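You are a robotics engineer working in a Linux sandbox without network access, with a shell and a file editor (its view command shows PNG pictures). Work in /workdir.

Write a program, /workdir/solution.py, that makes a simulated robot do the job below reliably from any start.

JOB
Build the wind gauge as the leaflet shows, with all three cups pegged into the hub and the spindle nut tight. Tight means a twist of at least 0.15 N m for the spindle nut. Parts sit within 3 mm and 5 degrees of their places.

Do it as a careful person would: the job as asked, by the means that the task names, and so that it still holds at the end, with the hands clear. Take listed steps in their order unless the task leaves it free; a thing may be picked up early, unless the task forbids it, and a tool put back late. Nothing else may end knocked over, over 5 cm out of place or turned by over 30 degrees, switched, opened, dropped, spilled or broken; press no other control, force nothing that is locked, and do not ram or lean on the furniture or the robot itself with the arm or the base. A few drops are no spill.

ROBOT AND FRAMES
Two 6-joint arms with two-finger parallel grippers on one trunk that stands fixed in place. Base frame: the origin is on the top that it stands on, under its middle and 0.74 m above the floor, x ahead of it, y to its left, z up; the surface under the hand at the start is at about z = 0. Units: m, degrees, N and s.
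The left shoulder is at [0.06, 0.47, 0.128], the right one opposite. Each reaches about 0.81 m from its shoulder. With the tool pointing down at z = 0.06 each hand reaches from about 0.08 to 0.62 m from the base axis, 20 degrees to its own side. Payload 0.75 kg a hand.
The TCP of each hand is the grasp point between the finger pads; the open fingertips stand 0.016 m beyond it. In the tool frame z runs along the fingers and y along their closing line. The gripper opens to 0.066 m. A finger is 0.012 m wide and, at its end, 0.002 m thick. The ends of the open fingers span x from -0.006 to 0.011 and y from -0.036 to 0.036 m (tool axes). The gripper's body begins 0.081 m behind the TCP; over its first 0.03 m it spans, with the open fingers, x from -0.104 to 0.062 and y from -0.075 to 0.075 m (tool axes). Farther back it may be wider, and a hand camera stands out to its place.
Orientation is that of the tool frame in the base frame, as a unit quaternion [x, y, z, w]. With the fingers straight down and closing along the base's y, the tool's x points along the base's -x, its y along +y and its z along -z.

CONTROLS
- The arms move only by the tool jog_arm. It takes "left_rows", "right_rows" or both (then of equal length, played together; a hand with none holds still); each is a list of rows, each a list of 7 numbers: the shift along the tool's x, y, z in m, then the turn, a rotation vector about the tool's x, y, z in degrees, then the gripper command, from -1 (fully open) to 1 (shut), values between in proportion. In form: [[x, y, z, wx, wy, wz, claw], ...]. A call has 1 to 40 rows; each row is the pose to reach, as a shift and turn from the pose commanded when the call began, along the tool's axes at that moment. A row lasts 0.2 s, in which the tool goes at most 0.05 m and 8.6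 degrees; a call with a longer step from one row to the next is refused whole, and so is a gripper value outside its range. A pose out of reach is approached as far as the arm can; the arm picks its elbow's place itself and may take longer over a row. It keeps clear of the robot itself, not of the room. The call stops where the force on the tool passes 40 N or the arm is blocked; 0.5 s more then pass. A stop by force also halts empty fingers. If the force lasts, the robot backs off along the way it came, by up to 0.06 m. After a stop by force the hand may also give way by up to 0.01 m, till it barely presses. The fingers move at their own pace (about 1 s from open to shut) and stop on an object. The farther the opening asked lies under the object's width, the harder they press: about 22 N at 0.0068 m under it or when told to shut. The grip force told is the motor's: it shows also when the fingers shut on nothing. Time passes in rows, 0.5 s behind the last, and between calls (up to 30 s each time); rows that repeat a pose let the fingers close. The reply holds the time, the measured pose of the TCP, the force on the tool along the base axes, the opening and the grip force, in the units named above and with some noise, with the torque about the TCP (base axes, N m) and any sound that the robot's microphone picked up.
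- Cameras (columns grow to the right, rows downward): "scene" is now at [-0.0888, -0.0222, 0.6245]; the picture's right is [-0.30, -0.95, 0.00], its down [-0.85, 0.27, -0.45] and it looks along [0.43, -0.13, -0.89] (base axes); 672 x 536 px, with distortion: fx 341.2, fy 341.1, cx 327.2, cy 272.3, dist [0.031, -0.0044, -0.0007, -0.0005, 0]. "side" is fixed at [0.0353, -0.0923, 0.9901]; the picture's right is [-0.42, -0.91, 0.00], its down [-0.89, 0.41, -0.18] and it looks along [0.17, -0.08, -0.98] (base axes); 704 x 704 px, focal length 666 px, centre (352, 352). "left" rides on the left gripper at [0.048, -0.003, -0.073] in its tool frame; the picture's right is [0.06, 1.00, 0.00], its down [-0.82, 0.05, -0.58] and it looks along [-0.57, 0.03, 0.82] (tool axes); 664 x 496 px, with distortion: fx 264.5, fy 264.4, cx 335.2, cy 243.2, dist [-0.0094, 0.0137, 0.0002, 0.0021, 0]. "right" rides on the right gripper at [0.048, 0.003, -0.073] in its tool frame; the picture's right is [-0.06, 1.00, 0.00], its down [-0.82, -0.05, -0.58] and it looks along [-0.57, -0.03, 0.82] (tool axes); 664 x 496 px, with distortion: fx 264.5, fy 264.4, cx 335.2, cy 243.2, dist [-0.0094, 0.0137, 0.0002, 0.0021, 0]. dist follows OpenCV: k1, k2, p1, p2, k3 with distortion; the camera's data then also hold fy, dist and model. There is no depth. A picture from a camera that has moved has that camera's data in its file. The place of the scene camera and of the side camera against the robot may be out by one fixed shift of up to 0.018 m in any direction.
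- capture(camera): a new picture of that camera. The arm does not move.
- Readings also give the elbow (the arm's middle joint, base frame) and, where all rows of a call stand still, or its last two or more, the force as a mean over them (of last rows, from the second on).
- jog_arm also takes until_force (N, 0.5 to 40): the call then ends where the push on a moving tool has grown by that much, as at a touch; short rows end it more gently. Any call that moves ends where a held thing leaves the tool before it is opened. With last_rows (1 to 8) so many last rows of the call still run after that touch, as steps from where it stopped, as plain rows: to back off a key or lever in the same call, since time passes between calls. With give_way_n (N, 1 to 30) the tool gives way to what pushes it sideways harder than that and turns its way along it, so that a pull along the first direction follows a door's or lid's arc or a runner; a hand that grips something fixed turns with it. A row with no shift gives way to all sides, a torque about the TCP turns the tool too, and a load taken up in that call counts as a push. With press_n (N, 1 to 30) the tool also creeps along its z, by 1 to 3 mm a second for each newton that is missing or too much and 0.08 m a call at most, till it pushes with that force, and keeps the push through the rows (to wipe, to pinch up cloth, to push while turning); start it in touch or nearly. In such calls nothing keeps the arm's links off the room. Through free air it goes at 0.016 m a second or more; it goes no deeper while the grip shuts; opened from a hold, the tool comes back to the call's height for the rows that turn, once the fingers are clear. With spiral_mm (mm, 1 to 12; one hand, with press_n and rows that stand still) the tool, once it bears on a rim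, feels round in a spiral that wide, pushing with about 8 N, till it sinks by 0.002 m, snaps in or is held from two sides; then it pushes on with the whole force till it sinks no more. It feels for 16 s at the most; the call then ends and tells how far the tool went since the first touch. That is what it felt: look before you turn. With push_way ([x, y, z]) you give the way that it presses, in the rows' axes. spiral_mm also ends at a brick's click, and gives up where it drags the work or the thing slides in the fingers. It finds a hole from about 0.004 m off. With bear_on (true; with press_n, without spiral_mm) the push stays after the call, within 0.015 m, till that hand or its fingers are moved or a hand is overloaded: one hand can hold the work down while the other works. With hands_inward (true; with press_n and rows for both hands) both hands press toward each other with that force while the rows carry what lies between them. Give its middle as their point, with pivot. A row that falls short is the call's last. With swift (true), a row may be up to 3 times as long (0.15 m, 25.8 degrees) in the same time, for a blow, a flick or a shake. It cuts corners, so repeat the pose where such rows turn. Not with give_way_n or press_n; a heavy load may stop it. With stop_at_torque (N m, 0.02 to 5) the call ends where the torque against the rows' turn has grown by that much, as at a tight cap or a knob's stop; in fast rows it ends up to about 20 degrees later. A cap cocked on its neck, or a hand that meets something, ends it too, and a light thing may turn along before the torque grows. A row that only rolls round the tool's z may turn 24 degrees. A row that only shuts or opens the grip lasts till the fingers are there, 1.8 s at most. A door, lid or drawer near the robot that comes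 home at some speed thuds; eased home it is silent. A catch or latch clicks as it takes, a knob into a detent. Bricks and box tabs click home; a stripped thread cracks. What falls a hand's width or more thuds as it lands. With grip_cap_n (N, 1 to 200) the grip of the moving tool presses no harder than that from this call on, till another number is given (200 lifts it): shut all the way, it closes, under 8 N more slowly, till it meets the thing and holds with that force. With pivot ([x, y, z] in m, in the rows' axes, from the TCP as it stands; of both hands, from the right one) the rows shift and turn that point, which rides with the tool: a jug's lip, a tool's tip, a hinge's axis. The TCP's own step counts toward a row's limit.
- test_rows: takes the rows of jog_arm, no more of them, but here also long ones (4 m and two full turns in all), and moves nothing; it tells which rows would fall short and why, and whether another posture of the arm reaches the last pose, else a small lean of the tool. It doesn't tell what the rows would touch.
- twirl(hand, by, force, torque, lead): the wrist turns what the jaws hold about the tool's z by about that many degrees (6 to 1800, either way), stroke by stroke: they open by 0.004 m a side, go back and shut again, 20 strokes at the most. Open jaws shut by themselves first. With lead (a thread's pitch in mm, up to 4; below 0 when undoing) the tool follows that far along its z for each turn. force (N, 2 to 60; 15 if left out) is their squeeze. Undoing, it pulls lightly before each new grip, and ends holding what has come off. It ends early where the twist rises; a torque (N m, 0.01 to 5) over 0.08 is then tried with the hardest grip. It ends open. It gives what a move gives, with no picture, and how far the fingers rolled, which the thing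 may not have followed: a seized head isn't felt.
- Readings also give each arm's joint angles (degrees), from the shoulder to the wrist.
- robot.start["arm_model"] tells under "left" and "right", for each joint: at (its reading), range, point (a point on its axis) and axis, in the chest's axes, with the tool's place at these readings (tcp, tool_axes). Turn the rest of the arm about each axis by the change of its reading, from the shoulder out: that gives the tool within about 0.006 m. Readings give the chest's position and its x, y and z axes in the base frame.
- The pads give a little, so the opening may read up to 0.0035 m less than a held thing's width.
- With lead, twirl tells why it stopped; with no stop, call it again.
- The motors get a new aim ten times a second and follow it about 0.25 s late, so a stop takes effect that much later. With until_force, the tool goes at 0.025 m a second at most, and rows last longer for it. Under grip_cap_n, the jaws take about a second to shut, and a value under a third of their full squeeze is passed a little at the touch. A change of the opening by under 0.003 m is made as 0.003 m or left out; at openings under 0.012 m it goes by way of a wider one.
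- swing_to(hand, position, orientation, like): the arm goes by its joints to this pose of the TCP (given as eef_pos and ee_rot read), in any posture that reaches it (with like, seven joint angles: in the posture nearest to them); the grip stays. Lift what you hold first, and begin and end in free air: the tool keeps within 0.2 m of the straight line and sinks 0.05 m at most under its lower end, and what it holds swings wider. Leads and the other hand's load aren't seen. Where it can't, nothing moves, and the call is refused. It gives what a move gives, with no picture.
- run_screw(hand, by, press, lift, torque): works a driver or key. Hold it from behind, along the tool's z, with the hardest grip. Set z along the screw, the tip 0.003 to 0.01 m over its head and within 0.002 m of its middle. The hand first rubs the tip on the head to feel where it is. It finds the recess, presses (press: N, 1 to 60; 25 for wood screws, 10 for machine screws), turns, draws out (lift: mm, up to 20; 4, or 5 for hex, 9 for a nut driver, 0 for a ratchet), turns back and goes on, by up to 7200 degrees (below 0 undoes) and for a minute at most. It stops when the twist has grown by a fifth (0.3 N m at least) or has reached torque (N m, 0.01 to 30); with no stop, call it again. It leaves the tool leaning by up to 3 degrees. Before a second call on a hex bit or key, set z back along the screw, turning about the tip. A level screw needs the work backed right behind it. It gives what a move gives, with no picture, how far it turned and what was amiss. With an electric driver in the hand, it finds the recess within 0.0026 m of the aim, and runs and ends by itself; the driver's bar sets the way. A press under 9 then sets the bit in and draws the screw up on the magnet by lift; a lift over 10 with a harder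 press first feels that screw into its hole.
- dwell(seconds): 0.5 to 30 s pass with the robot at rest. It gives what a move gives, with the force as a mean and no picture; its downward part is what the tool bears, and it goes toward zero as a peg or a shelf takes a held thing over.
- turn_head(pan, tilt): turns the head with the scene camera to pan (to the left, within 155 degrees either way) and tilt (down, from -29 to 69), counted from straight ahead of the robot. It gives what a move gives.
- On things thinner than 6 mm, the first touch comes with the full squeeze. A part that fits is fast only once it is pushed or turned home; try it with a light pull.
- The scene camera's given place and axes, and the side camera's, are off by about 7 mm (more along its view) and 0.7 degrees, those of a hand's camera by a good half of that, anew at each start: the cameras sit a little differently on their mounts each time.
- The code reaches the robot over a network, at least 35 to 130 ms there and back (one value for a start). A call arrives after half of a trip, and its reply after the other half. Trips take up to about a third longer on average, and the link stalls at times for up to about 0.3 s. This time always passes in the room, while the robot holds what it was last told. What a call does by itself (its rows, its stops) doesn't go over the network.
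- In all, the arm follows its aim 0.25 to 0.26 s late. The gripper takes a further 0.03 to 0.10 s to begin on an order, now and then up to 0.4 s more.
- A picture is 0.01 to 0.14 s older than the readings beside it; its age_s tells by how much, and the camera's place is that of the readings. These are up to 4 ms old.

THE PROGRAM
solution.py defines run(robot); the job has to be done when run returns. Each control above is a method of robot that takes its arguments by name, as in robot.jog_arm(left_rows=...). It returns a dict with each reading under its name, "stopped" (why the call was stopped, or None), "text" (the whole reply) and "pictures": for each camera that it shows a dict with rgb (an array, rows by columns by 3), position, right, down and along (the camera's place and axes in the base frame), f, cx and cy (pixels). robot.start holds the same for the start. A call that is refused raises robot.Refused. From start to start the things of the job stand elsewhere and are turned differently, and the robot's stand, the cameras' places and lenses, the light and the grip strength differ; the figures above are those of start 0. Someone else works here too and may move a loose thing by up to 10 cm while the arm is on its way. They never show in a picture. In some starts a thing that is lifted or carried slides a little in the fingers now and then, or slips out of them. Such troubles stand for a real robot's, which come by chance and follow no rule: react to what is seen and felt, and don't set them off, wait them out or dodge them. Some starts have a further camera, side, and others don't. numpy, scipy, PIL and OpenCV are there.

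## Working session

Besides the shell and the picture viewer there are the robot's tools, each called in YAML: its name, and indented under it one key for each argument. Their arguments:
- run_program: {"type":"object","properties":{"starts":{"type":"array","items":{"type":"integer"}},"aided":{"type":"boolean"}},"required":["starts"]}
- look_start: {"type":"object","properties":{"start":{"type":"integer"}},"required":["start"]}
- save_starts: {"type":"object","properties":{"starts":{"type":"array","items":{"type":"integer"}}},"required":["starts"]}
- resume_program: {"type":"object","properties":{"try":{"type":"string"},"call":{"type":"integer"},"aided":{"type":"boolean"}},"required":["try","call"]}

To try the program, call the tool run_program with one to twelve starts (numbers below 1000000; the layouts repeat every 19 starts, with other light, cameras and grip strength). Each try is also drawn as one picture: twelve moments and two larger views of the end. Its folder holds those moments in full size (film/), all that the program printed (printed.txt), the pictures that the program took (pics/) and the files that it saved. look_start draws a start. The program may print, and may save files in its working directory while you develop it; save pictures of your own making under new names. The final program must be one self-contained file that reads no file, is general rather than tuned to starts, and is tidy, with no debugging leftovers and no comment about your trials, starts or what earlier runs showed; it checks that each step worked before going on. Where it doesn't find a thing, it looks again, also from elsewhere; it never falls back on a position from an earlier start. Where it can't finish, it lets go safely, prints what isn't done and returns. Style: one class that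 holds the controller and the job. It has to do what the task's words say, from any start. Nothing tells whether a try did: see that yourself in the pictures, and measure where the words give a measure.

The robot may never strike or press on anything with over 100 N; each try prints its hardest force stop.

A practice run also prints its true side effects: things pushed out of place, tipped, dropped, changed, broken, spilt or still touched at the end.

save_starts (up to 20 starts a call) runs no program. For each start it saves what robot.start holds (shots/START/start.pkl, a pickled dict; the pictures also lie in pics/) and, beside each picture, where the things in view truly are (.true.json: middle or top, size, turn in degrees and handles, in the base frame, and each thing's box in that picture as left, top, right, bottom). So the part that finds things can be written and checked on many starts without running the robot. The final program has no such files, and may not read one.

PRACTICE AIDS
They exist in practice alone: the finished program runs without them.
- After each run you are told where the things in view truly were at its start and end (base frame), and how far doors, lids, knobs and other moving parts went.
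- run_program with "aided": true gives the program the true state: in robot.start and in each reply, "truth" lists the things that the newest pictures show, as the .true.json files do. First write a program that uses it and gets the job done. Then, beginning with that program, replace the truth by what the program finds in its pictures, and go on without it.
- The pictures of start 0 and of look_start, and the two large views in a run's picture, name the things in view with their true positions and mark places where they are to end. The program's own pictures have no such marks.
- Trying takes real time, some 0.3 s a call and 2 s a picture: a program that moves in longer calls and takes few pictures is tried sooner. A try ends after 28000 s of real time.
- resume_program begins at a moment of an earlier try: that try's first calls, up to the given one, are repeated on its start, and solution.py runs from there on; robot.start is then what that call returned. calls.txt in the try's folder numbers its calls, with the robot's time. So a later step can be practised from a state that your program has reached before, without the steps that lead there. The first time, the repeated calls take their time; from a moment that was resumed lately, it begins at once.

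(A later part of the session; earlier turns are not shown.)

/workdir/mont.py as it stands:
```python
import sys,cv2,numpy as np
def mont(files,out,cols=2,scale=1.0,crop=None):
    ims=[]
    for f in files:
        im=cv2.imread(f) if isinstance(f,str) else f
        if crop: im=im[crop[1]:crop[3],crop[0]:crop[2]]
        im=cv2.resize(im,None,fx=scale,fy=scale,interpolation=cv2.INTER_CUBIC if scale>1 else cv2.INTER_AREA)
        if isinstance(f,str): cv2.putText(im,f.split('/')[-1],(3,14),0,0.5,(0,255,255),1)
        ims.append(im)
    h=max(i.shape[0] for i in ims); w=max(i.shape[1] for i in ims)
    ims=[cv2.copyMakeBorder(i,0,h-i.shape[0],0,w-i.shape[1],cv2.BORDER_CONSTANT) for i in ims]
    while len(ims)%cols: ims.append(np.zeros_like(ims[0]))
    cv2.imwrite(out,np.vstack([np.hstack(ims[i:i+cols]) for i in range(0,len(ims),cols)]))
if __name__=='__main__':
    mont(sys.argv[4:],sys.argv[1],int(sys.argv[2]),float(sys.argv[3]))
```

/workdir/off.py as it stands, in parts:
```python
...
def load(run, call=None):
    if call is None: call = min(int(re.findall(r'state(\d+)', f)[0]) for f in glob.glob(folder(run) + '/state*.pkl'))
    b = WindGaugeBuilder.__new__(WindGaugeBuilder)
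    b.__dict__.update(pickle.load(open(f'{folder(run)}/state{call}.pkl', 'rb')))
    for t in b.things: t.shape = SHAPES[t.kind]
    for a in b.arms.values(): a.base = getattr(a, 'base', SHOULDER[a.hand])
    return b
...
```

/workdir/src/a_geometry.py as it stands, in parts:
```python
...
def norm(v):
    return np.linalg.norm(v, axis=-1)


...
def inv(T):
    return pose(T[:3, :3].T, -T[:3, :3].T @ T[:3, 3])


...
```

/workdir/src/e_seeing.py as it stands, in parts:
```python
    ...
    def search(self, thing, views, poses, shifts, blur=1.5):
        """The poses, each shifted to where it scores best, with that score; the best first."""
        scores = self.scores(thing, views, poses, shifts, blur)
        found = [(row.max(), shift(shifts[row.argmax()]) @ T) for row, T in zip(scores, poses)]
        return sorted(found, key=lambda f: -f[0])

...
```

run_program:
  starts: [357530,539103,626679,339838,120963,396522,440793,45885,109063,621989,32743,162004]

```text
start 357530: the program ran to its end; ended at 969 s after 554 calls; force stops 0; side effects: none; picture: runs/045_start357530/film.png
truly, at the start (base frame, m): ball bearing middle [0.388, -0.368, 0.015], turned -90.0 degrees; rotor hub middle [0.326, -0.368, 0.024], turned -91.0 degrees; wind cup middle [0.248, -0.105, 0.009], turned 82.0 degrees; wind cup middle [0.339, 0.084, 0.033], turned -90.0 degrees; wind cup middle [0.148, 0.121, 0.009], turned -79.0 degrees; rain cap middle [0.269, -0.53, 0.006], turned 161.0 degrees; spindle nut middle [0.192, -0.318, 0.015], turned -153.0 degrees; wind gauge hub board middle [0.33, -0.379, 0.012], turned -91.0 degrees; wind gauge foot middle [0.337, -0.15, 0.076], turned -90.0 degrees; wind gauge leaflet middle [0.604, -0.154, 0.133],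 turned -91.0 degrees; wind gauge cup board middle [0.337, 0.09, 0.015], turned -90.0 degrees
truly, at the end (base frame, m): ball bearing middle [0.337, -0.15, 0.087], turned -71.0 degrees; rotor hub middle [0.337, -0.15, 0.11], turned 70.0 degrees; wind cup middle [0.371, -0.205, 0.119], turned -50.0 degrees; wind cup middle [0.272, -0.152, 0.119], turned -170.0 degrees; wind cup middle [0.368, -0.093, 0.119], turned 70.0 degrees; rain cap middle [0.337, -0.15, 0.131], turned 117.0 degrees; spindle nut middle [0.337, -0.15, 0.145], turned -41.0 degrees; wind gauge hub board middle [0.33, -0.379, 0.012], turned -91.0 degrees; wind gauge foot middle [0.337, -0.15, 0.076], turned -90.0 degrees; wind gauge cup board middle [0.338, 0.09, 0.015], turned -90.0 degrees
The wind gauge is built and its nut is tight.

start 539103: the program ran to its end; ended at 962 s after 540 calls; force stops 0; side effects: none; picture: runs/045_start539103/film.png
truly, at the start (base frame, m): ball bearing middle [0.182, -0.366, 0.013], turned -122.0 degrees; rotor hub middle [0.332, -0.28, 0.024], turned -90.0 degrees; wind cup middle [0.195, 0.028, 0.009], turned -114.0 degrees; wind cup middle [0.311, 0.167, 0.033], turned -93.0 degrees; wind cup middle [0.388, 0.18, 0.019], turned 119.0 degrees; rain cap middle [0.111, -0.271, 0.006], turned 179.0 degrees; spindle nut middle [0.139, -0.111, 0.007], turned -158.0 degrees; wind gauge foot middle [0.337, -0.05, 0.076], turned -90.0 degrees; wind gauge cup board middle [0.309, 0.173, 0.015], turned -92.0 degrees; wind gauge leaflet middle [0.606, -0.074, 0.133], turned -91.0 degrees; wind gauge hub board middle [0.337, -0.29, 0.012], turned -90.0 degrees
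truly, at the end (base frame, m): ball bearing middle [0.336, -0.048, 0.087], turned 88.0 degrees; rotor hub middle [0.336, -0.049, 0.11], turned 16.0 degrees; wind cup middle [0.4, -0.04, 0.119], turned 16.0 degrees; wind cup middle [0.297, 0.003, 0.119], turned 136.0 degrees; wind cup middle [0.311, -0.108, 0.119], turned -104.0 degrees; rain cap middle [0.336, -0.048, 0.131], turned 148.0 degrees; spindle nut middle [0.336, -0.048, 0.145], turned -95.0 degrees; wind gauge hub board middle [0.337, -0.29, 0.012], turned -90.0 degrees; wind gauge cup board middle [0.308, 0.175, 0.015], turned -92.0 degrees
The wind gauge is built and its nut is tight.

start 626679: the program ran to its end; ended at 1595 s after 908 calls; force stops 0; side effects: none; picture: runs/045_start626679/film.png
truly, at the start (base frame, m): ball bearing middle [0.225, -0.191, 0.007], turned 125.0 degrees; rotor hub middle [0.325, -0.373, 0.024], turned -94.0 degrees; wind cup middle [0.214, -0.031, 0.009], turned 17.0 degrees; wind cup middle [0.34, 0.066, 0.033], turned -92.0 degrees; wind cup middle [0.292, 0.24, 0.009], turned -179.0 degrees; rain cap middle [0.45, -0.428, 0.014], turned 167.0 degrees; spindle nut middle [0.307, -0.568, 0.007], turned -64.0 degrees; wind gauge cup board middle [0.338, 0.072, 0.015], turned -92.0 degrees; wind gauge foot middle [0.337, -0.15, 0.076], turned -90.0 degrees; wind gauge hub board middle [0.329, -0.383, 0.012], turned -94.0 degrees; wind gauge leaflet middle [0.602, -0.15, 0.133], turned -90.0 degrees
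truly, at the end (base frame, m): ball bearing middle [0.337, -0.15, 0.087], turned 170.0 degrees; rotor hub middle [0.338, -0.15, 0.11], turned -91.0 degrees; wind cup middle [0.398, -0.127, 0.119], turned 29.0 degrees; wind cup middle [0.288, -0.109, 0.119], turned 149.0 degrees; wind cup middle [0.326, -0.214, 0.118], turned -91.0 degrees; rain cap middle [0.337, -0.15, 0.131], turned 93.0 degrees; spindle nut middle [0.337, -0.15, 0.145], turned 16.0 degrees; wind gauge hub board middle [0.329, -0.383, 0.012], turned -94.0 degrees; wind gauge foot middle [0.337, -0.15, 0.076], turned -90.0 degrees; wind gauge cup board middle [0.337, 0.072, 0.015], turned -92.0 degrees
Setback: the cup does not sit right
Setback: the cup is not to be seen
Setback: the cup is not to be seen
Setback: the cup is not to be seen
Setback: the cup is no longer where it was
Setback: the cup had to be put down for a better hold
The wind gauge is built and its nut is tight.

start 339838: the program ran to its end; ended at 970 s after 542 calls; force stops 0; side effects: none; picture: runs/045_start339838/film.png
truly, at the start (base frame, m): ball bearing middle [0.398, -0.479, 0.007], turned -78.0 degrees; rotor hub middle [0.332, -0.33, 0.024], turned -90.0 degrees; wind cup middle [0.15, -0.022, 0.009], turned -40.0 degrees; wind cup middle [0.339, 0.134, 0.033], turned -90.0 degrees; wind cup middle [0.275, 0.254, 0.009], turned 177.0 degrees; rain cap middle [0.419, -0.291, 0.014], turned 30.0 degrees; spindle nut middle [0.171, -0.196, 0.007], turned -179.0 degrees; wind gauge foot middle [0.337, -0.1, 0.076], turned -90.0 degrees; wind gauge cup board middle [0.337, 0.14, 0.015], turned -90.0 degrees; wind gauge hub board middle [0.337, -0.34, 0.012], turned -90.0 degrees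; wind gauge leaflet middle [0.606, -0.117, 0.133], turned -88.0 degrees
truly, at the end (base frame, m): ball bearing middle [0.337, -0.099, 0.087], turned -3.0 degrees; rotor hub middle [0.337, -0.1, 0.11], turned -30.0 degrees; wind cup middle [0.388, -0.14, 0.119], turned -30.0 degrees; wind cup middle [0.346, -0.036, 0.119], turned 90.0 degrees; wind cup middle [0.277, -0.123, 0.119], turned -150.0 degrees; rain cap middle [0.337, -0.099, 0.131], turned 105.0 degrees; spindle nut middle [0.337, -0.1, 0.145], turned -127.0 degrees; wind gauge hub board middle [0.337, -0.34, 0.012], turned -90.0 degrees; wind gauge cup board middle [0.336, 0.141, 0.015], turned -90.0 degrees; wind gauge foot middle [0.337, -0.1, 0.076], turned -90.0 degrees
The wind gauge is built and its nut is tight.

start 120963: the program ran to its end; ended at 1128 s after 620 calls; force stops 0; side effects: none; picture: runs/045_start120963/film.png
truly, at the start (base frame, m): ball bearing middle [0.361, -0.202, 0.007], turned 94.0 degrees; rotor hub middle [0.332, -0.33, 0.024], turned -90.0 degrees; wind cup middle [0.152, -0.182, 0.009], turned 16.0 degrees; wind cup middle [0.339, 0.134, 0.033], turned -90.0 degrees; wind cup middle [0.422, 0.031, 0.009], turned 170.0 degrees; rain cap middle [0.243, -0.266, 0.014], turned 29.0 degrees; spindle nut middle [0.464, -0.137, 0.007], turned 113.0 degrees; wind gauge foot middle [0.337, -0.1, 0.076], turned -90.0 degrees; wind gauge cup board middle [0.337, 0.14, 0.015], turned -90.0 degrees; wind gauge hub board middle [0.337, -0.34, 0.012], turned -90.0 degrees; wind gauge leaflet middle [0.607, -0.097, 0.133], turned -88.0 degrees
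truly, at the end (base frame, m): ball bearing middle [0.337, -0.1, 0.087], turned -30.0 degrees; rotor hub middle [0.337, -0.1, 0.11], turned -28.0 degrees; wind cup middle [0.389, -0.138, 0.119], turned -28.0 degrees; wind cup middle [0.345, -0.035, 0.118], turned 92.0 degrees; wind cup middle [0.278, -0.125, 0.118], turned -148.0 degrees; rain cap middle [0.337, -0.1, 0.131], turned -64.0 degrees; spindle nut middle [0.337, -0.1, 0.145], turned -91.0 degrees; wind gauge hub board middle [0.337, -0.34, 0.012], turned -90.0 degrees; wind gauge cup board middle [0.337, 0.139, 0.015], turned -90.0 degrees; wind gauge foot middle [0.337, -0.1, 0.076], turned -90.0 degrees
Setback: the cup does not sit right
The wind gauge is built and its nut is tight.

start 396522: the program ran to its end; ended at 1030 s after 541 calls; force stops 0; side effects: none; picture: runs/045_start396522/film.png
truly, at the start (base frame, m): ball bearing middle [0.349, -0.375, 0.013], turned -37.0 degrees; rotor hub middle [0.275, -0.279, 0.024], turned -90.0 degrees; wind cup middle [0.235, 0.043, 0.009], turned -20.0 degrees; wind cup middle [0.289, 0.184, 0.033], turned -90.0 degrees; wind cup middle [0.152, 0.13, 0.015], turned 44.0 degrees; rain cap middle [0.158, -0.146, 0.006], turned 172.0 degrees; spindle nut middle [0.249, -0.444, 0.007], turned -80.0 degrees; wind gauge foot middle [0.287, -0.05, 0.076], turned -90.0 degrees; wind gauge cup board middle [0.287, 0.19, 0.015], turned -90.0 degrees; wind gauge leaflet middle [0.562, -0.066, 0.133], turned -89.0 degrees; wind gauge hub board middle [0.28, -0.289, 0.012], turned -90.0 degrees
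truly, at the end (base frame, m): ball bearing middle [0.287, -0.05, 0.087], turned 122.0 degrees; rotor hub middle [0.287, -0.05, 0.11], turned 32.0 degrees; wind cup middle [0.346, -0.024, 0.119], turned 32.0 degrees; wind cup middle [0.28, -0.114, 0.119], turned -87.0 degrees; wind cup middle [0.235, -0.012, 0.119], turned 152.0 degrees; rain cap middle [0.287, -0.05, 0.131], turned 67.0 degrees; spindle nut middle [0.287, -0.05, 0.145], turned -40.0 degrees; wind gauge hub board middle [0.28, -0.289, 0.012], turned -90.0 degrees; wind gauge cup board middle [0.285, 0.19, 0.015], turned -90.0 degrees
The wind gauge is built and its nut is tight.

start 440793: the program ran to its end; ended at 1075 s after 621 calls; force stops 0; side effects: none; picture: runs/045_start440793/film.png
truly, at the start (base frame, m): ball bearing middle [0.328, -0.434, 0.007], turned 178.0 degrees; rotor hub middle [0.332, -0.28, 0.024], turned -90.0 degrees; wind cup middle [0.136, 0.142, 0.009], turned -62.0 degrees; wind cup middle [0.316, 0.175, 0.033], turned -88.0 degrees; wind cup middle [0.432, 0.272, 0.012], turned 41.0 degrees; rain cap middle [0.196, -0.057, 0.006], turned 168.0 degrees; spindle nut middle [0.446, -0.121, 0.007], turned -103.0 degrees; wind gauge hub board middle [0.337, -0.29, 0.012], turned -90.0 degrees; wind gauge cup board middle [0.314, 0.18, 0.015], turned -88.0 degrees; wind gauge foot middle [0.337, -0.05, 0.076], turned -90.0 degrees; wind gauge leaflet middle [0.611, -0.029, 0.133], turned -89.0 degrees
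truly, at the end (base frame, m): ball bearing middle [0.338, -0.05, 0.087], turned -150.0 degrees; rotor hub middle [0.337, -0.05, 0.11], turned 61.0 degrees; wind cup middle [0.273, -0.042, 0.119], turned -179.0 degrees; wind cup middle [0.362, -0.109, 0.119], turned -59.0 degrees; wind cup middle [0.376, 0.001, 0.118], turned 61.0 degrees; rain cap middle [0.337, -0.05, 0.131], turned 2.0 degrees; spindle nut middle [0.337, -0.05, 0.145], turned 66.0 degrees; wind gauge hub board middle [0.337, -0.29, 0.012], turned -90.0 degrees; wind gauge cup board middle [0.312, 0.179, 0.015], turned -88.0 degrees
The wind gauge is built and its nut is tight.

start 45885: the program ran to its end; ended at 1177 s after 613 calls; force stops 0; side effects: none; picture: runs/045_start45885/film.png
truly, at the start (base frame, m): ball bearing middle [0.23, -0.413, 0.007], turned 104.0 degrees; rotor hub middle [0.312, -0.266, 0.024], turned -89.0 degrees; wind cup middle [0.129, -0.029, 0.009], turned -35.0 degrees; wind cup middle [0.318, 0.162, 0.033], turned -91.0 degrees; wind cup middle [0.231, 0.132, 0.017], turned -99.0 degrees; rain cap middle [0.309, -0.184, 0.012], turned 102.0 degrees; spindle nut middle [0.162, -0.112, 0.007], turned -138.0 degrees; wind gauge foot middle [0.337, -0.05, 0.076], turned -90.0 degrees; wind gauge hub board middle [0.317, -0.276, 0.012], turned -89.0 degrees; wind gauge cup board middle [0.316, 0.168, 0.015], turned -91.0 degrees; wind gauge leaflet middle [0.603, -0.064, 0.133], turned -91.0 degrees
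truly, at the end (base frame, m): ball bearing middle [0.337, -0.05, 0.087], turned -103.0 degrees; rotor hub middle [0.337, -0.05, 0.11], turned 27.0 degrees; wind cup middle [0.324, -0.113, 0.119], turned -93.0 degrees; wind cup middle [0.289, -0.007, 0.119], turned 147.0 degrees; wind cup middle [0.398, -0.03, 0.119], turned 27.0 degrees; rain cap middle [0.337, -0.05, 0.131], turned 14.0 degrees; spindle nut middle [0.337, -0.05, 0.145], turned 172.0 degrees; wind gauge hub board middle [0.317, -0.276, 0.012], turned -89.0 degrees; wind gauge cup board middle [0.316, 0.167, 0.015], turned -91.0 degrees
The wind gauge is built and its nut is tight.

start 109063: the program ran to its end; ended at 1040 s after 581 calls; force stops 0; side effects: none; picture: runs/045_start109063/film.png
truly, at the start (base frame, m): ball bearing middle [0.239, -0.215, 0.015], turned -172.0 degrees; rotor hub middle [0.332, -0.28, 0.024], turned -90.0 degrees; wind cup middle [0.227, 0.039, 0.009], turned 13.0 degrees; wind cup middle [0.339, 0.184, 0.033], turned -90.0 degrees; wind cup middle [0.18, 0.169, 0.015], turned 11.0 degrees; rain cap middle [0.247, -0.429, 0.006], turned -19.0 degrees; spindle nut middle [0.183, -0.161, 0.007], turned 20.0 degrees; wind gauge cup board middle [0.337, 0.19, 0.015], turned -90.0 degrees; wind gauge foot middle [0.337, -0.05, 0.076], turned -90.0 degrees; wind gauge hub board middle [0.337, -0.29, 0.012], turned -90.0 degrees; wind gauge leaflet middle [0.612, -0.061, 0.133], turned -89.0 degrees
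truly, at the end (base frame, m): ball bearing middle [0.337, -0.051, 0.087], turned -153.0 degrees; rotor hub middle [0.336, -0.051, 0.11], turned -151.0 degrees; wind cup middle [0.386, -0.092, 0.119], turned -31.0 degrees; wind cup middle [0.346, 0.013, 0.119], turned 89.0 degrees; wind cup middle [0.275, -0.074, 0.119], turned -151.0 degrees; rain cap middle [0.336, -0.051, 0.131], turned 146.0 degrees; spindle nut middle [0.336, -0.051, 0.145], turned 52.0 degrees; wind gauge hub board middle [0.337, -0.29, 0.012], turned -90.0 degrees; wind gauge cup board middle [0.337, 0.19, 0.015], turned -90.0 degrees
The wind gauge is built and its nut is tight.

start 621989: the program ran to its end; ended at 991 s after 546 calls; force stops 0; side effects: none; picture: runs/045_start621989/film.png
truly, at the start (base frame, m): ball bearing middle [0.29, -0.168, 0.007], turned -16.0 degrees; rotor hub middle [0.282, -0.28, 0.024], turned -90.0 degrees; wind cup middle [0.199, 0.295, 0.01], turned 177.0 degrees; wind cup middle [0.278, 0.184, 0.033], turned -96.0 degrees; wind cup middle [0.133, 0.148, 0.015], turned -53.0 degrees; rain cap middle [0.401, 0.02, 0.006], turned 5.0 degrees; spindle nut middle [0.066, -0.112, 0.007], turned 179.0 degrees; wind gauge foot middle [0.287, -0.05, 0.076], turned -90.0 degrees; wind gauge leaflet middle [0.56, -0.046, 0.133], turned -89.0 degrees; wind gauge cup board middle [0.277, 0.19, 0.015], turned -96.0 degrees; wind gauge hub board middle [0.287, -0.29, 0.012], turned -90.0 degrees
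truly, at the end (base frame, m): ball bearing middle [0.287, -0.05, 0.087], turned -136.0 degrees; rotor hub middle [0.287, -0.05, 0.11], turned 62.0 degrees; wind cup middle [0.325, 0.002, 0.118], turned 62.0 degrees; wind cup middle [0.313, -0.109, 0.119], turned -58.0 degrees; wind cup middle [0.223, -0.043, 0.119], turned -178.0 degrees; rain cap middle [0.287, -0.05, 0.131], turned 66.0 degrees; spindle nut middle [0.287, -0.05, 0.145], turned -46.0 degrees; wind gauge hub board middle [0.287, -0.29, 0.012], turned -90.0 degrees; wind gauge cup board middle [0.277, 0.191, 0.015], turned -96.0 degrees
The wind gauge is built and its nut is tight.

start 32743: the program ran to its end; ended at 1081 s after 624 calls; force stops 0; side effects: none; picture: runs/045_start32743/film.png
truly, at the start (base frame, m): ball bearing middle [0.229, -0.104, 0.007], turned -113.0 degrees; rotor hub middle [0.323, -0.396, 0.024], turned -101.0 degrees; wind cup middle [0.287, -0.028, 0.009], turned 57.0 degrees; wind cup middle [0.339, 0.084, 0.033], turned -90.0 degrees; wind cup middle [0.41, -0.049, 0.009], turned -18.0 degrees; rain cap middle [0.417, -0.383, 0.014], turned 157.0 degrees; spindle nut middle [0.239, -0.178, 0.007], turned 95.0 degrees; wind gauge cup board middle [0.337, 0.09, 0.015], turned -90.0 degrees; wind gauge foot middle [0.337, -0.15, 0.076], turned -90.0 degrees; wind gauge hub board middle [0.326, -0.407, 0.012], turned -101.0 degrees; wind gauge leaflet middle [0.602, -0.15, 0.133], turned -90.0 degrees
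truly, at the end (base frame, m): ball bearing middle [0.337, -0.15, 0.087], turned -86.0 degrees; rotor hub middle [0.337, -0.15, 0.11], turned -92.0 degrees; wind cup middle [0.397, -0.127, 0.119], turned 28.0 degrees; wind cup middle [0.326, -0.213, 0.119], turned -92.0 degrees; wind cup middle [0.287, -0.108, 0.119], turned 149.0 degrees; rain cap middle [0.337, -0.15, 0.131], turned -173.0 degrees; spindle nut middle [0.337, -0.15, 0.145], turned 129.0 degrees; wind gauge hub board middle [0.326, -0.407, 0.012], turned -101.0 degrees; wind gauge foot middle [0.337, -0.15, 0.076], turned -90.0 degrees; wind gauge cup board middle [0.337, 0.09, 0.015], turned -90.0 degrees
The wind gauge is built and its nut is tight.

start 162004: the program ran to its end; ended at 1051 s after 605 calls; force stops 0; side effects: none; picture: runs/045_start162004/film.png
truly, at the start (base frame, m): ball bearing middle [0.415, -0.192, 0.007], turned 143.0 degrees; rotor hub middle [0.332, -0.28, 0.024], turned -90.0 degrees; wind cup middle [0.517, 0.208, 0.011], turned 69.0 degrees; wind cup middle [0.339, 0.184, 0.033], turned -90.0 degrees; wind cup middle [0.154, -0.02, 0.009], turned -70.0 degrees; rain cap middle [0.351, -0.419, 0.006], turned 81.0 degrees; spindle nut middle [0.232, -0.128, 0.007], turned -67.0 degrees; wind gauge foot middle [0.337, -0.05, 0.076], turned -90.0 degrees; wind gauge cup board middle [0.337, 0.19, 0.015], turned -90.0 degrees; wind gauge hub board middle [0.337, -0.29, 0.012], turned -90.0 degrees; wind gauge leaflet middle [0.609, -0.071, 0.133], turned -91.0 degrees
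truly, at the end (base frame, m): ball bearing middle [0.337, -0.05, 0.087], turned -58.0 degrees; rotor hub middle [0.337, -0.05, 0.11], turned -105.0 degrees; wind cup middle [0.311, -0.109, 0.119], turned -105.0 degrees; wind cup middle [0.299, 0.002, 0.119], turned 135.0 degrees; wind cup middle [0.401, -0.043, 0.119], turned 15.0 degrees; rain cap middle [0.337, -0.05, 0.131], turned 172.0 degrees; spindle nut middle [0.337, -0.05, 0.145], turned 89.0 degrees; wind gauge hub board middle [0.337, -0.29, 0.012], turned -90.0 degrees; wind gauge cup board middle [0.336, 0.19, 0.015], turned -90.0 degrees
The wind gauge is built and its nut is tight.
```

```bash
cd /workdir; ls runs/045_start626679 runs/045_start626679/film; ls runs/045_start626679/pics | grep png | wc -l; ls runs/045_start626679/pics | grep png | tr '\n' ' ' | cut -c1-2400
```

```text
runs/045_start626679:
calls.txt
film
film.png
pics
printed.txt
solution.py

runs/045_start626679/film:
00_0s.png
01_51s.png
02_149s.png
03_237s.png
04_384s.png
05_638s.png
06_711s.png
07_815s.png
08_900s.png
09_1080s.png
10_1485s.png
11_1595s.png
171
000_left.png 000_right.png 000_scene.png 000_side.png 007_scene.png 011_left.png 014_left.png 018_left.png 022_left.png 028_left.png 033_right.png 037_right.png 040_right.png 044_right.png 048_scene.png 050_scene.png 053_right.png 057_right.png 061_right.png 065_right.png 069_right.png 073_right.png 079_right.png 083_right.png 087_right.png 090_right.png 094_right.png 097_right.png 102_right.png 105_right.png 108_right.png 113_right.png 122_right.png 129_right.png 165_right.png 168_right.png 172_right.png 175_right.png 182_right.png 187_right.png 215_right.png 218_right.png 223_right.png 227_right.png 234_right.png 240_right.png 260_right.png 267_right.png 272_right.png 279_right.png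 295_right.png 298_right.png 302_left.png 307_left.png 313_left.png 317_left.png 330_left.png 337_left.png 340_left.png 347_right.png 356_right.png 364_right.png 369_right.png 387_right.png 394_right.png 397_right.png 402_right.png 405_right.png 409_scene.png 411_scene.png 413_scene.png 416_right.png 419_right.png 423_left.png 426_left.png 429_left.png 433_right.png 436_right.png 440_right.png 444_right.png 448_right.png 453_right.png 457_left.png 462_left.png 466_left.png 470_scene.png 472_scene.png 474_scene.png 477_right.png 481_left.png 484_left.png 488_right.png 492_right.png 496_right.png 500_right.png 503_right.png 507_right.png 510_right.png 513_right.png 516_right.png 520_left.png 526_left.png 530_left.png 533_scene.png 535_scene.png 537_scene.png 540_right.png 544_left.png 547_left.png 550_left.png 554_right.png 557_right.png 560_right.png 563_right.png 567_right.png 570_right.png 574_left.png 579_left.png 583_left.png 586_scene.png 588_scene.png 590_scene.png 593_right.png 597_left.png 600_left.png 603_left.png 607_right.png 610_right.png 614_right.png 620_right.png 635_right.png 638_right.png 641_right.png 646_right.png 650_right.png 653_scene.png 656_right.png 659_right.png 665_right.png 679_right.png 682_right.png 686_right.png 690_right.png 696_right.png 699_right.png 707_right.png 710_right.png 716_right.png 720_right.png 723_right.png 728_right.png 735_right.png 740_right.png 759_right.png 767_right.png 770_right.png 773_right.png 775_right.png 785_right.png 791_right.png 816_right.png 819_right.png 822_right.png 828_right.png 837_right.png 843_right.png 863_right.png 867_right.png 870_right.png 961_right.png 964_right.png 
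```

View /workdir/runs/045_start626679/film.png

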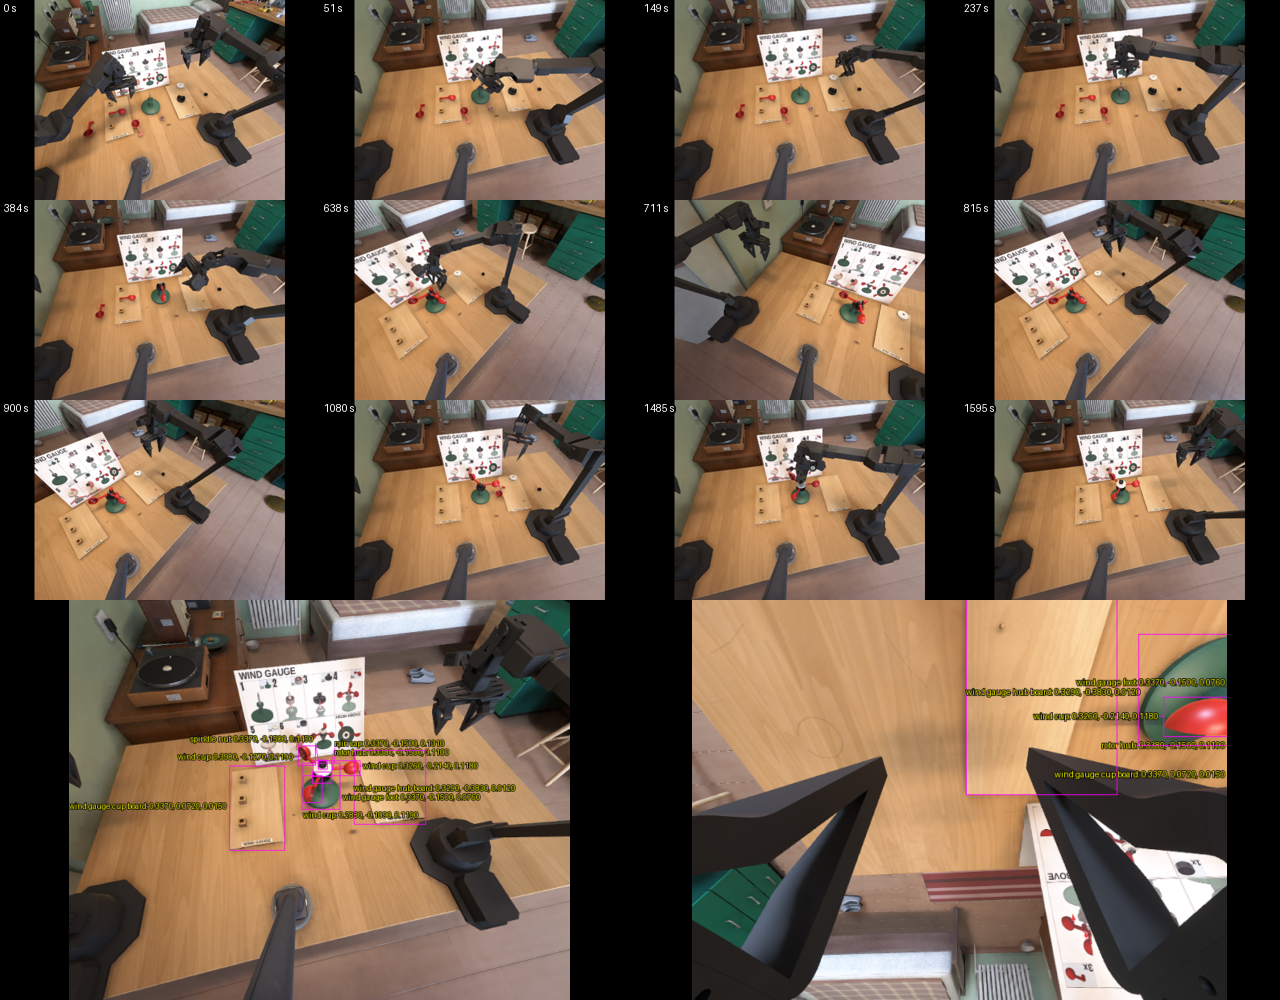

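```bash
cd /workdir && P=runs/045_start626679/pics; python3 mont.py v/a.png 4 0.62 $P/356_right.png $P/364_right.png $P/369_right.png $P/387_right.png $P/394_right.png $P/397_right.png $P/409_scene.png $P/411_scene.png $P/416_right.png $P/419_right.png $P/607_right.png $P/610_right.png; sed -n 369,390p runs/045_start626679/calls.txt | tr '\n' ';'
```

```text
369 601.6 s turn_head;370 601.7 s capture;371 603.7 s turn_head;372 603.7 s capture;373 606.4 s jog_arm;374 607.3 s jog_arm;375 607.4 s capture;376 611.8 s jog_arm;377 612.7 s jog_arm;378 612.8 s capture;379 616.0 s jog_arm;380 618.3 s jog_arm;381 619.2 s jog_arm;382 619.3 s capture;383 621.5 s jog_arm;384 622.5 s jog_arm;385 622.5 s capture;386 624.7 s jog_arm;387 625.7 s jog_arm;388 625.8 s capture;389 629.6 s jog_arm;390 630.8 s jog_arm;
```

View /workdir/v/a.png

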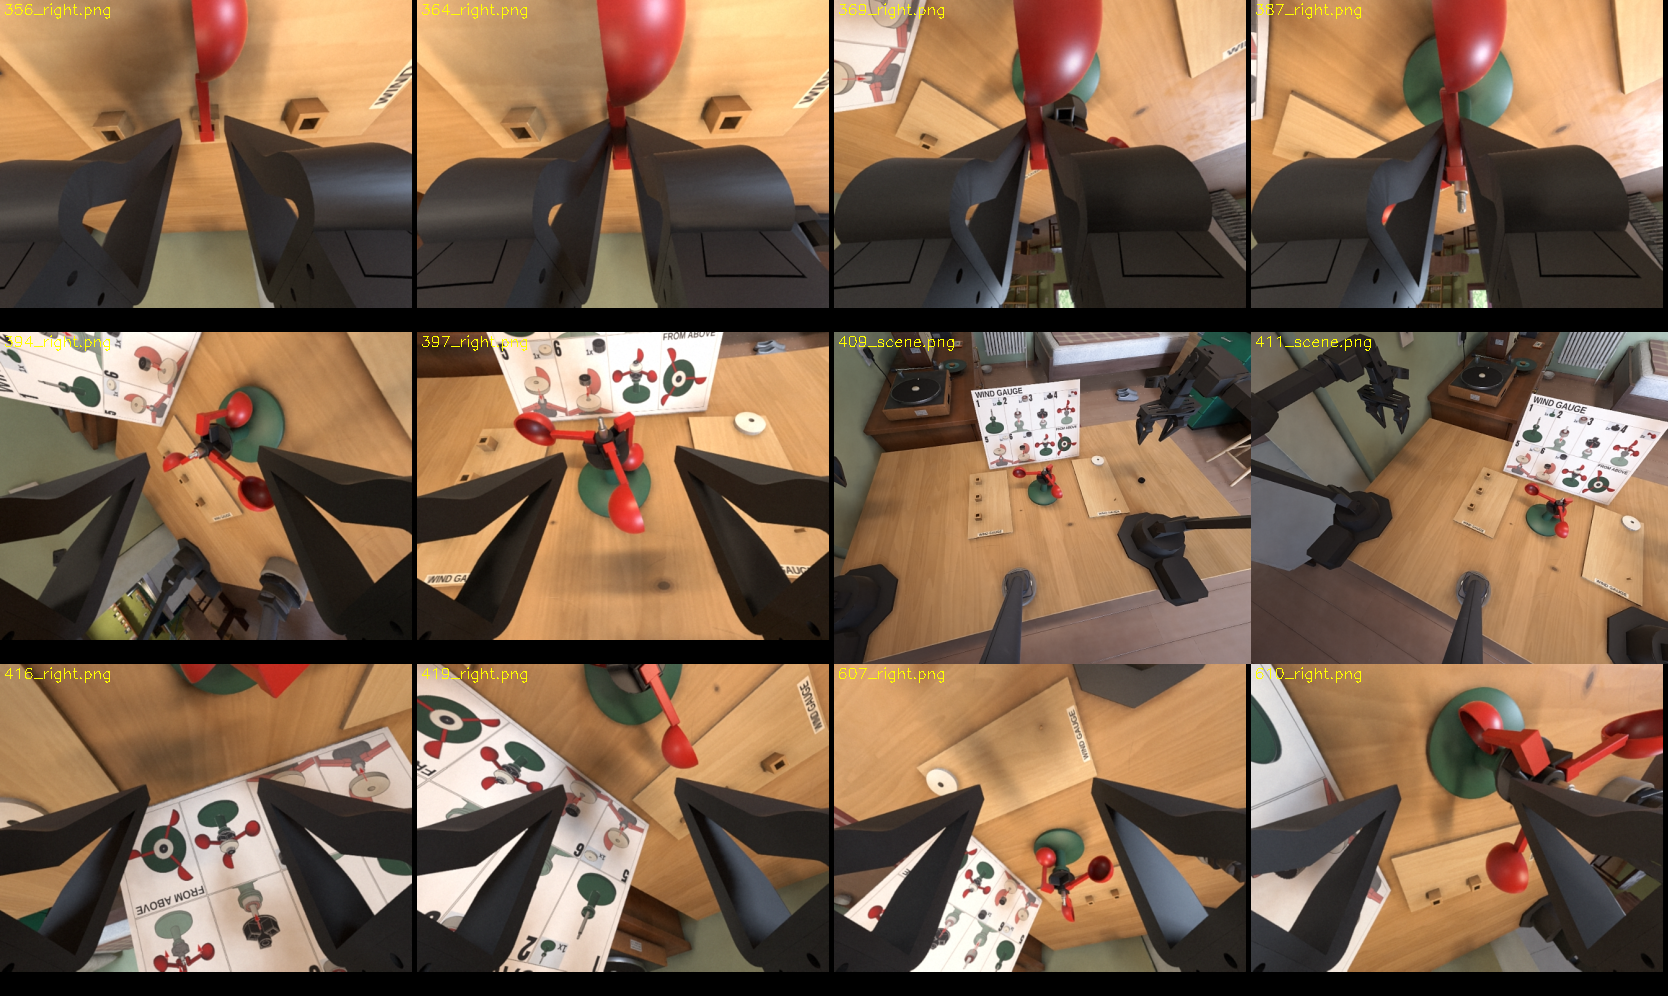

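```bash
cd /workdir && cat > t79.py <<'E'
import glob,re,pickle,numpy as np
np.set_printoptions(precision=1,suppress=True,linewidth=200)
rows=[]
for f in sorted(glob.glob('runs/0[34][0-9]_start*/log.txt')):
    L=open(f).read().split('\n'); foot=None
    for i,l in enumerate(L[:-3]):
        k=re.match(r'\d+ confirm (hub|bearing) at \[(.*?)\]',l)
        if k: foot=np.array(k[2].split(),float)
        m=re.match(r'(\d+) load cup at \[(.*?)\]',l)
        j=i+1+('rotor turned' in L[i+1])
        g=re.match(r'\d+ gauge +share (\S+) \[(.*?)\] \[(.*?)\]',L[j])
        if m and g and foot is not None and ' over ' in L[j+1]:
            try: d=pickle.load(open(f[:-7]+f'view{m[1]}.pkl','rb'))
            except Exception: continue
            tool=d['T']@np.linalg.inv(d['mount']); c=np.linalg.inv(tool)@np.r_[np.array(m[2].split(),float)/1e3,1]
            seg=[]
            for x in L[j+2:]:
                seg.append(x)
                if ' lowered ' in x: break
            over=np.array(re.search(r'\[(.*?)\]',L[j+1])[1].split(),float)
            cup=np.array(m[2].split(),float)+over-tool[:3,3]*1e3
            r=(cup-foot)[:2]; r/=np.linalg.norm(r); a=np.arctan2(r[1],r[0])+0.14; R=np.array([[np.cos(a),np.sin(a)],[-np.sin(a),np.cos(a)]])
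            felt=[np.array(re.search(r'\[(.*?)\]',x)[1].split(),float) for x in seg if ' felt ' in x]
            low=float(seg[-1].split()[-1])
            kind=('down' if tool[2,2]<-0.5 else 'side')+('+bowl' if c[0]>0 else '+peg')
            rows.append((kind,f[5:-8],m[1],len(felt),R@felt[0][:2] if felt else None,felt[0][2] if felt else None,low,d['hand'],round(tool[2,2],2)))
for kind in sorted({r[0] for r in rows}):
    rs=[r for r in rows if r[0]==kind]; fs=np.array([r[4] for r in rs if r[3]])
    print(kind,len(rs),'blocked',len(fs),'twice',sum(r[3]>1 for r in rs),'mean',fs.mean(0),'sd',fs.std(0))
    print('   ',' '.join(f'({r[4][0]:.1f},{r[4][1]:.1f}|{r[5]:.0f})' for r in rs if r[3]))
E
python3 t79.py
```

```text
down+bowl 13 blocked 4 twice 1 mean [ 0.1 -0. ] sd [0.7 0.6]
    (-0.3,-0.1|-2) (-0.2,-0.4|-3) (1.4,0.9|11) (-0.4,-0.6|-2)
down+peg 56 blocked 24 twice 2 mean [0.4 0.1] sd [1.1 1.6]
    (-0.4,-1.8|-1) (-1.5,1.5|0) (0.4,2.2|-3) (0.1,-0.1|-2) (0.7,1.3|-4) (0.8,0.5|-3) (1.6,-0.5|9) (-0.7,-0.7|-0) (3.1,1.9|-6) (0.3,-0.1|-2) (-0.2,-1.2|0) (0.5,-1.0|-3) (0.4,3.4|-2) (-0.8,-0.6|-2) (-0.4,-4.4|-2) (0.4,1.9|13) (1.5,0.8|-3) (2.2,-1.0|9) (0.3,-0.1|-3) (0.2,-0.9|-3) (-1.0,0.4|-1) (0.0,-1.4|-3) (0.2,0.3|-1) (2.8,1.0|4)
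side+bowl 13 blocked 1 twice 0 mean [ 0.3 -0.4] sd [0. 0.]
    (0.3,-0.4|-0)
side+peg 139 blocked 45 twice 1 mean [-0.1  1.2] sd [0.7 2. ]
    (-0.8,0.4|-0) (-0.5,0.5|-0) (0.8,2.5|-0) (-1.0,1.0|-1) (-0.3,-2.1|-2) (-0.3,2.9|-1) (-1.8,4.5|-2) (-1.0,2.8|-2) (-1.3,0.9|5) (0.1,1.0|0) (0.4,-2.2|-2) (0.8,1.5|-1) (0.4,-1.7|-1) (0.2,-1.6|-2) (-0.1,-0.3|-1) (-0.4,-0.5|-3) (0.3,1.5|-2) (-0.9,1.7|-1) (-0.3,2.6|-0) (-0.5,1.3|-1) (0.8,1.3|-1) (-1.2,6.1|-4) (0.2,0.7|-2) (0.9,1.8|-2) (-0.0,2.5|-1) (0.2,1.2|-2) (-0.6,3.6|-1) (0.1,0.3|-2) (-1.2,1.7|-2) (-0.1,0.8|-2) (-0.7,1.0|-1) (-1.1,-1.0|-1) (0.9,1.7|0) (-0.2,3.1|-2) (-0.1,-1.4|-3) (-0.2,0.7|-2) (0.1,5.7|-3) (0.7,2.7|-2) (-0.3,2.4|-2) (0.5,0.6|-1) (1.7,1.7|-2) (0.4,1.3|-1) (0.5,-5.0|-1) (1.0,1.1|-0) (0.0,2.9|-1)
```

```bash
cd /workdir && cmp solution.py old/final_v1.py && echo same && wc -l solution.py && python3 -c "import ast;t=ast.parse(open('solution.py').read());print([ (type(n).__name__, getattr(n,'name',None)) for n in t.body if isinstance(n,(ast.ClassDef,ast.FunctionDef))])" && grep -n "open(\|np.load\|pickle\|imwrite\|truth" solution.py; ls runs | tail -15
```

```text
same
1681 solution.py
[('FunctionDef', 'unit'), ('FunctionDef', 'norm'), ('FunctionDef', 'turn'), ('FunctionDef', 'about'), ('FunctionDef', 'rotvec'), ('FunctionDef', 'pose'), ('FunctionDef', 'shift'), ('FunctionDef', 'nudge'), ('FunctionDef', 'inv'), ('FunctionDef', 'apply'), ('FunctionDef', 'gap'), ('FunctionDef', 'moved'), ('FunctionDef', 'angle'), ('FunctionDef', 'heading'), ('FunctionDef', 'tilt'), ('FunctionDef', 'stood_up'), ('FunctionDef', 'grid'), ('FunctionDef', 'span'), ('FunctionDef', 'short_of'), ('FunctionDef', 'down'), ('FunctionDef', 'links'), ('FunctionDef', 'tool_at'), ('FunctionDef', 'jacobian'), ('FunctionDef', 'postures'), ('FunctionDef',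 'posture_near'), ('FunctionDef', 'between'), ('FunctionDef', 'strain'), ('FunctionDef', 'sag'), ('FunctionDef', 'mirror'), ('FunctionDef', 'ring'), ('FunctionDef', 'lathe'), ('FunctionDef', 'box'), ('FunctionDef', 'make_shape'), ('FunctionDef', 'face'), ('FunctionDef', 'in_bowl'), ('FunctionDef', 'fingers'), ('FunctionDef', 'distance'), ('FunctionDef', 'hits'), ('FunctionDef', 'resting'), ('FunctionDef', 'make_part'), ('FunctionDef', 'wide'), ('FunctionDef', 'grasps'), ('FunctionDef', 'soft'), ('FunctionDef', 'likeness'), ('FunctionDef', 'camera_pose'), ('FunctionDef', 'make_view'), ('FunctionDef', 'project'), ('FunctionDef', 'sample'), ('FunctionDef', 'outline'), ('FunctionDef', 'find_edges'), ('FunctionDef', 'fit_edges'), ('FunctionDef', 'colour_map'), ('FunctionDef', 'contrasts'), ('FunctionDef', 'from_above'), ('FunctionDef', 'ring_mean'), ('FunctionDef', 'spots'), ('ClassDef', 'Setback'), ('ClassDef', 'WindGaugeBuilder'), ('FunctionDef', 'run')]
044_start666521
044_start693845
044_start892625
045_start109063
045_start120963
045_start162004
045_start32743
045_start339838
045_start357530
045_start396522
045_start440793
045_start45885
045_start539103
045_start621989
045_start626679
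```

```bash
cd /workdir && for d in runs/045*; do echo "== $d"; cat $d/printed.txt | head -30; done
```

```text
== runs/045_start109063
The wind gauge is built and its nut is tight.
== runs/045_start120963
Setback: the cup does not sit right
The wind gauge is built and its nut is tight.
== runs/045_start162004
The wind gauge is built and its nut is tight.
== runs/045_start32743
The wind gauge is built and its nut is tight.
== runs/045_start339838
The wind gauge is built and its nut is tight.
== runs/045_start357530
The wind gauge is built and its nut is tight.
== runs/045_start396522
The wind gauge is built and its nut is tight.
== runs/045_start440793
The wind gauge is built and its nut is tight.
== runs/045_start45885
The wind gauge is built and its nut is tight.
== runs/045_start539103
The wind gauge is built and its nut is tight.
== runs/045_start621989
The wind gauge is built and its nut is tight.
== runs/045_start626679
Setback: the cup does not sit right
Setback: the cup is not to be seen
Setback: the cup is not to be seen
Setback: the cup is not to be seen
Setback: the cup is no longer where it was
Setback: the cup had to be put down for a better hold
The wind gauge is built and its nut is tight.
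```

```bash
cd /workdir && ls runs/045_start120963 runs/045_start120963/film && wc -l runs/045_start120963/calls.txt runs/045_start626679/calls.txt runs/045_start109063/calls.txt && ls runs/045_start120963/pics | wc -l && grep -n "does not sit right" -B30 -A8 solution.py | head -120
```

```text
runs/045_start120963:
calls.txt
film
film.png
pics
printed.txt
solution.py

runs/045_start120963/film:
00_0s.png
01_39s.png
02_74s.png
03_112s.png
04_179s.png
05_267s.png
06_329s.png
07_475s.png
08_674s.png
09_877s.png
10_982s.png
11_1128s.png
  620 runs/045_start120963/calls.txt
  908 runs/045_start626679/calls.txt
  581 runs/045_start109063/calls.txt
 2109 total
188
1519-        """Runs the nut down stroke by stroke, then turns it on in small steps till the twist is high enough."""
1520-        width = PARTS['nut'].width
1521-        opening = wide(width)
1522-        arm, T = self.reach_down(0.142, range(0, 360, 5), STROKE, opening)
1523-        friction, twists = [], []
1524-        for _ in range(6):
1525-            self.roll(arm, 3)
1526-            friction.append(arm.twist)
1527-        first = self.joints(arm)[5] - 18 * DEG
1528-        for _ in range(20):
1529-            self.roll(arm, (first - self.joints(arm)[5]) / DEG)
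1530-            self.settle(arm, T, 0.8 * MM, 3)
1531-            self.grip(arm, width)
1532-            self.slide(arm, shift(-1.5 * MM * Z) @ self.tool(arm))
1533-            seated = self.roll(arm, STROKE, stop_at_torque=0.05)['stopped']
1534-            self.set_jaws(arm, opening)
1535-            if seated:
1536-                self.roll(arm, (first - self.joints(arm)[5]) / DEG)
1537-                self.settle(arm, T @ shift(-PAD[0] * X), 0.6 * MM)
1538-                self.grip(arm, width)
1539-                twists.append(self.feel_twist(arm, np.mean(friction[1:])))
1540-                self.set_jaws(arm, opening)
1541-                if twists[-1] >= FIRM or np.sum(np.array(twists) > (TIGHT + FIRM) / 2 - 0.01) >= 3:
1542-                    break
1543-        self.back_off(arm, 0.04)
1544-        if max(twists, default=0) < TIGHT:
1545-            raise Setback('the nut does not come tight')
1546-        self.parts('nut', True)[0].fitted = False
1547-        self.check_gauge()
1548-        if self.undone():
1549:            raise Setback(f'the {self.undone()[0]} does not sit right')
1550-        if self.parts('nut', True)[0].T[2, 3] > NUT_DOWN:
1551-            raise Setback('the nut is not down on the cap')
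1552-        self.tight = True
1553-
1554-    def feel_twist(self, arm, friction):
1555-        """Turns on in small steps till the twist is firm. Gives the highest twist felt."""
1556-        felt = []
1557-        while len(felt) < 2 or len(felt) < 12 and np.mean(felt[-2:]) < FIRM:
--
1592-        """Takes one step toward fitting a part of this kind."""
1593-        if kind == 'cup' and self.parts('cap', True):
1594-            self.uncover()
1595-        self.survey()
1596-        if not self.parts(kind, False):
1597-            raise Setback(f'the {kind} is not to be seen')
1598-        thing = min(self.parts(kind, False), key=lambda t: self.off_axis(t) + (tilt(t.T) < 45) + self.whim() / 10)
1599-        if kind == 'cup' and not self.parts('cup', True) and self.setbacks < 4:
1600-            self.make_room(thing)
1601-        off = gap(self.nearest_seat(kind, thing.T), thing.T)
1602-        stuck = norm(off[:2]) < 5 * MM and 0.07 < thing.T[2, 3] < RIMS[kind] - 2 * MM and tilt(thing.T) < 15
1603-        plan = self.plan(thing, [0] if stuck else span(150, 15))
1604-        if plan is None and self.parts('cup', True):
1605-            self.turn_rotor(self.freeing_turn(thing))
1606-            plan = self.plan(thing)
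1607-        elif plan and plan.seat and plan.seat.turn:
1608-            self.turn_rotor(plan.seat.turn)
1609-            plan = self.plan(thing)
1610-        if plan is None:
1611-            self.look_again(thing)
1612-            raise Setback(f'no hand can get at the {kind}')
1613-        self.pick(plan)
1614-        if stuck:
1615-            self.push_home(plan.arm)
1616-        else:
1617-            self.lift(plan.arm)
1618-            self.put_on(plan.arm)
1619-        before = len(self.undone())
1620-        self.check_gauge()
1621-        if len(self.undone()) >= before:
1622:            raise Setback(f'the {kind} does not sit right')
1623-
1624-    def free_hands(self):
1625-        """Takes the hands out of the work and puts down what they hold."""
1626-        for arm in self.arms.values():
1627-            if not arm.parked:
1628-                if not arm.held and arm.claw == 1 and arm.opening > 3 * MM:
1629-                    self.set_jaws(arm, min(arm.opening + 0.016, OPEN))
1630-                self.back_off(arm, 0.08)
```

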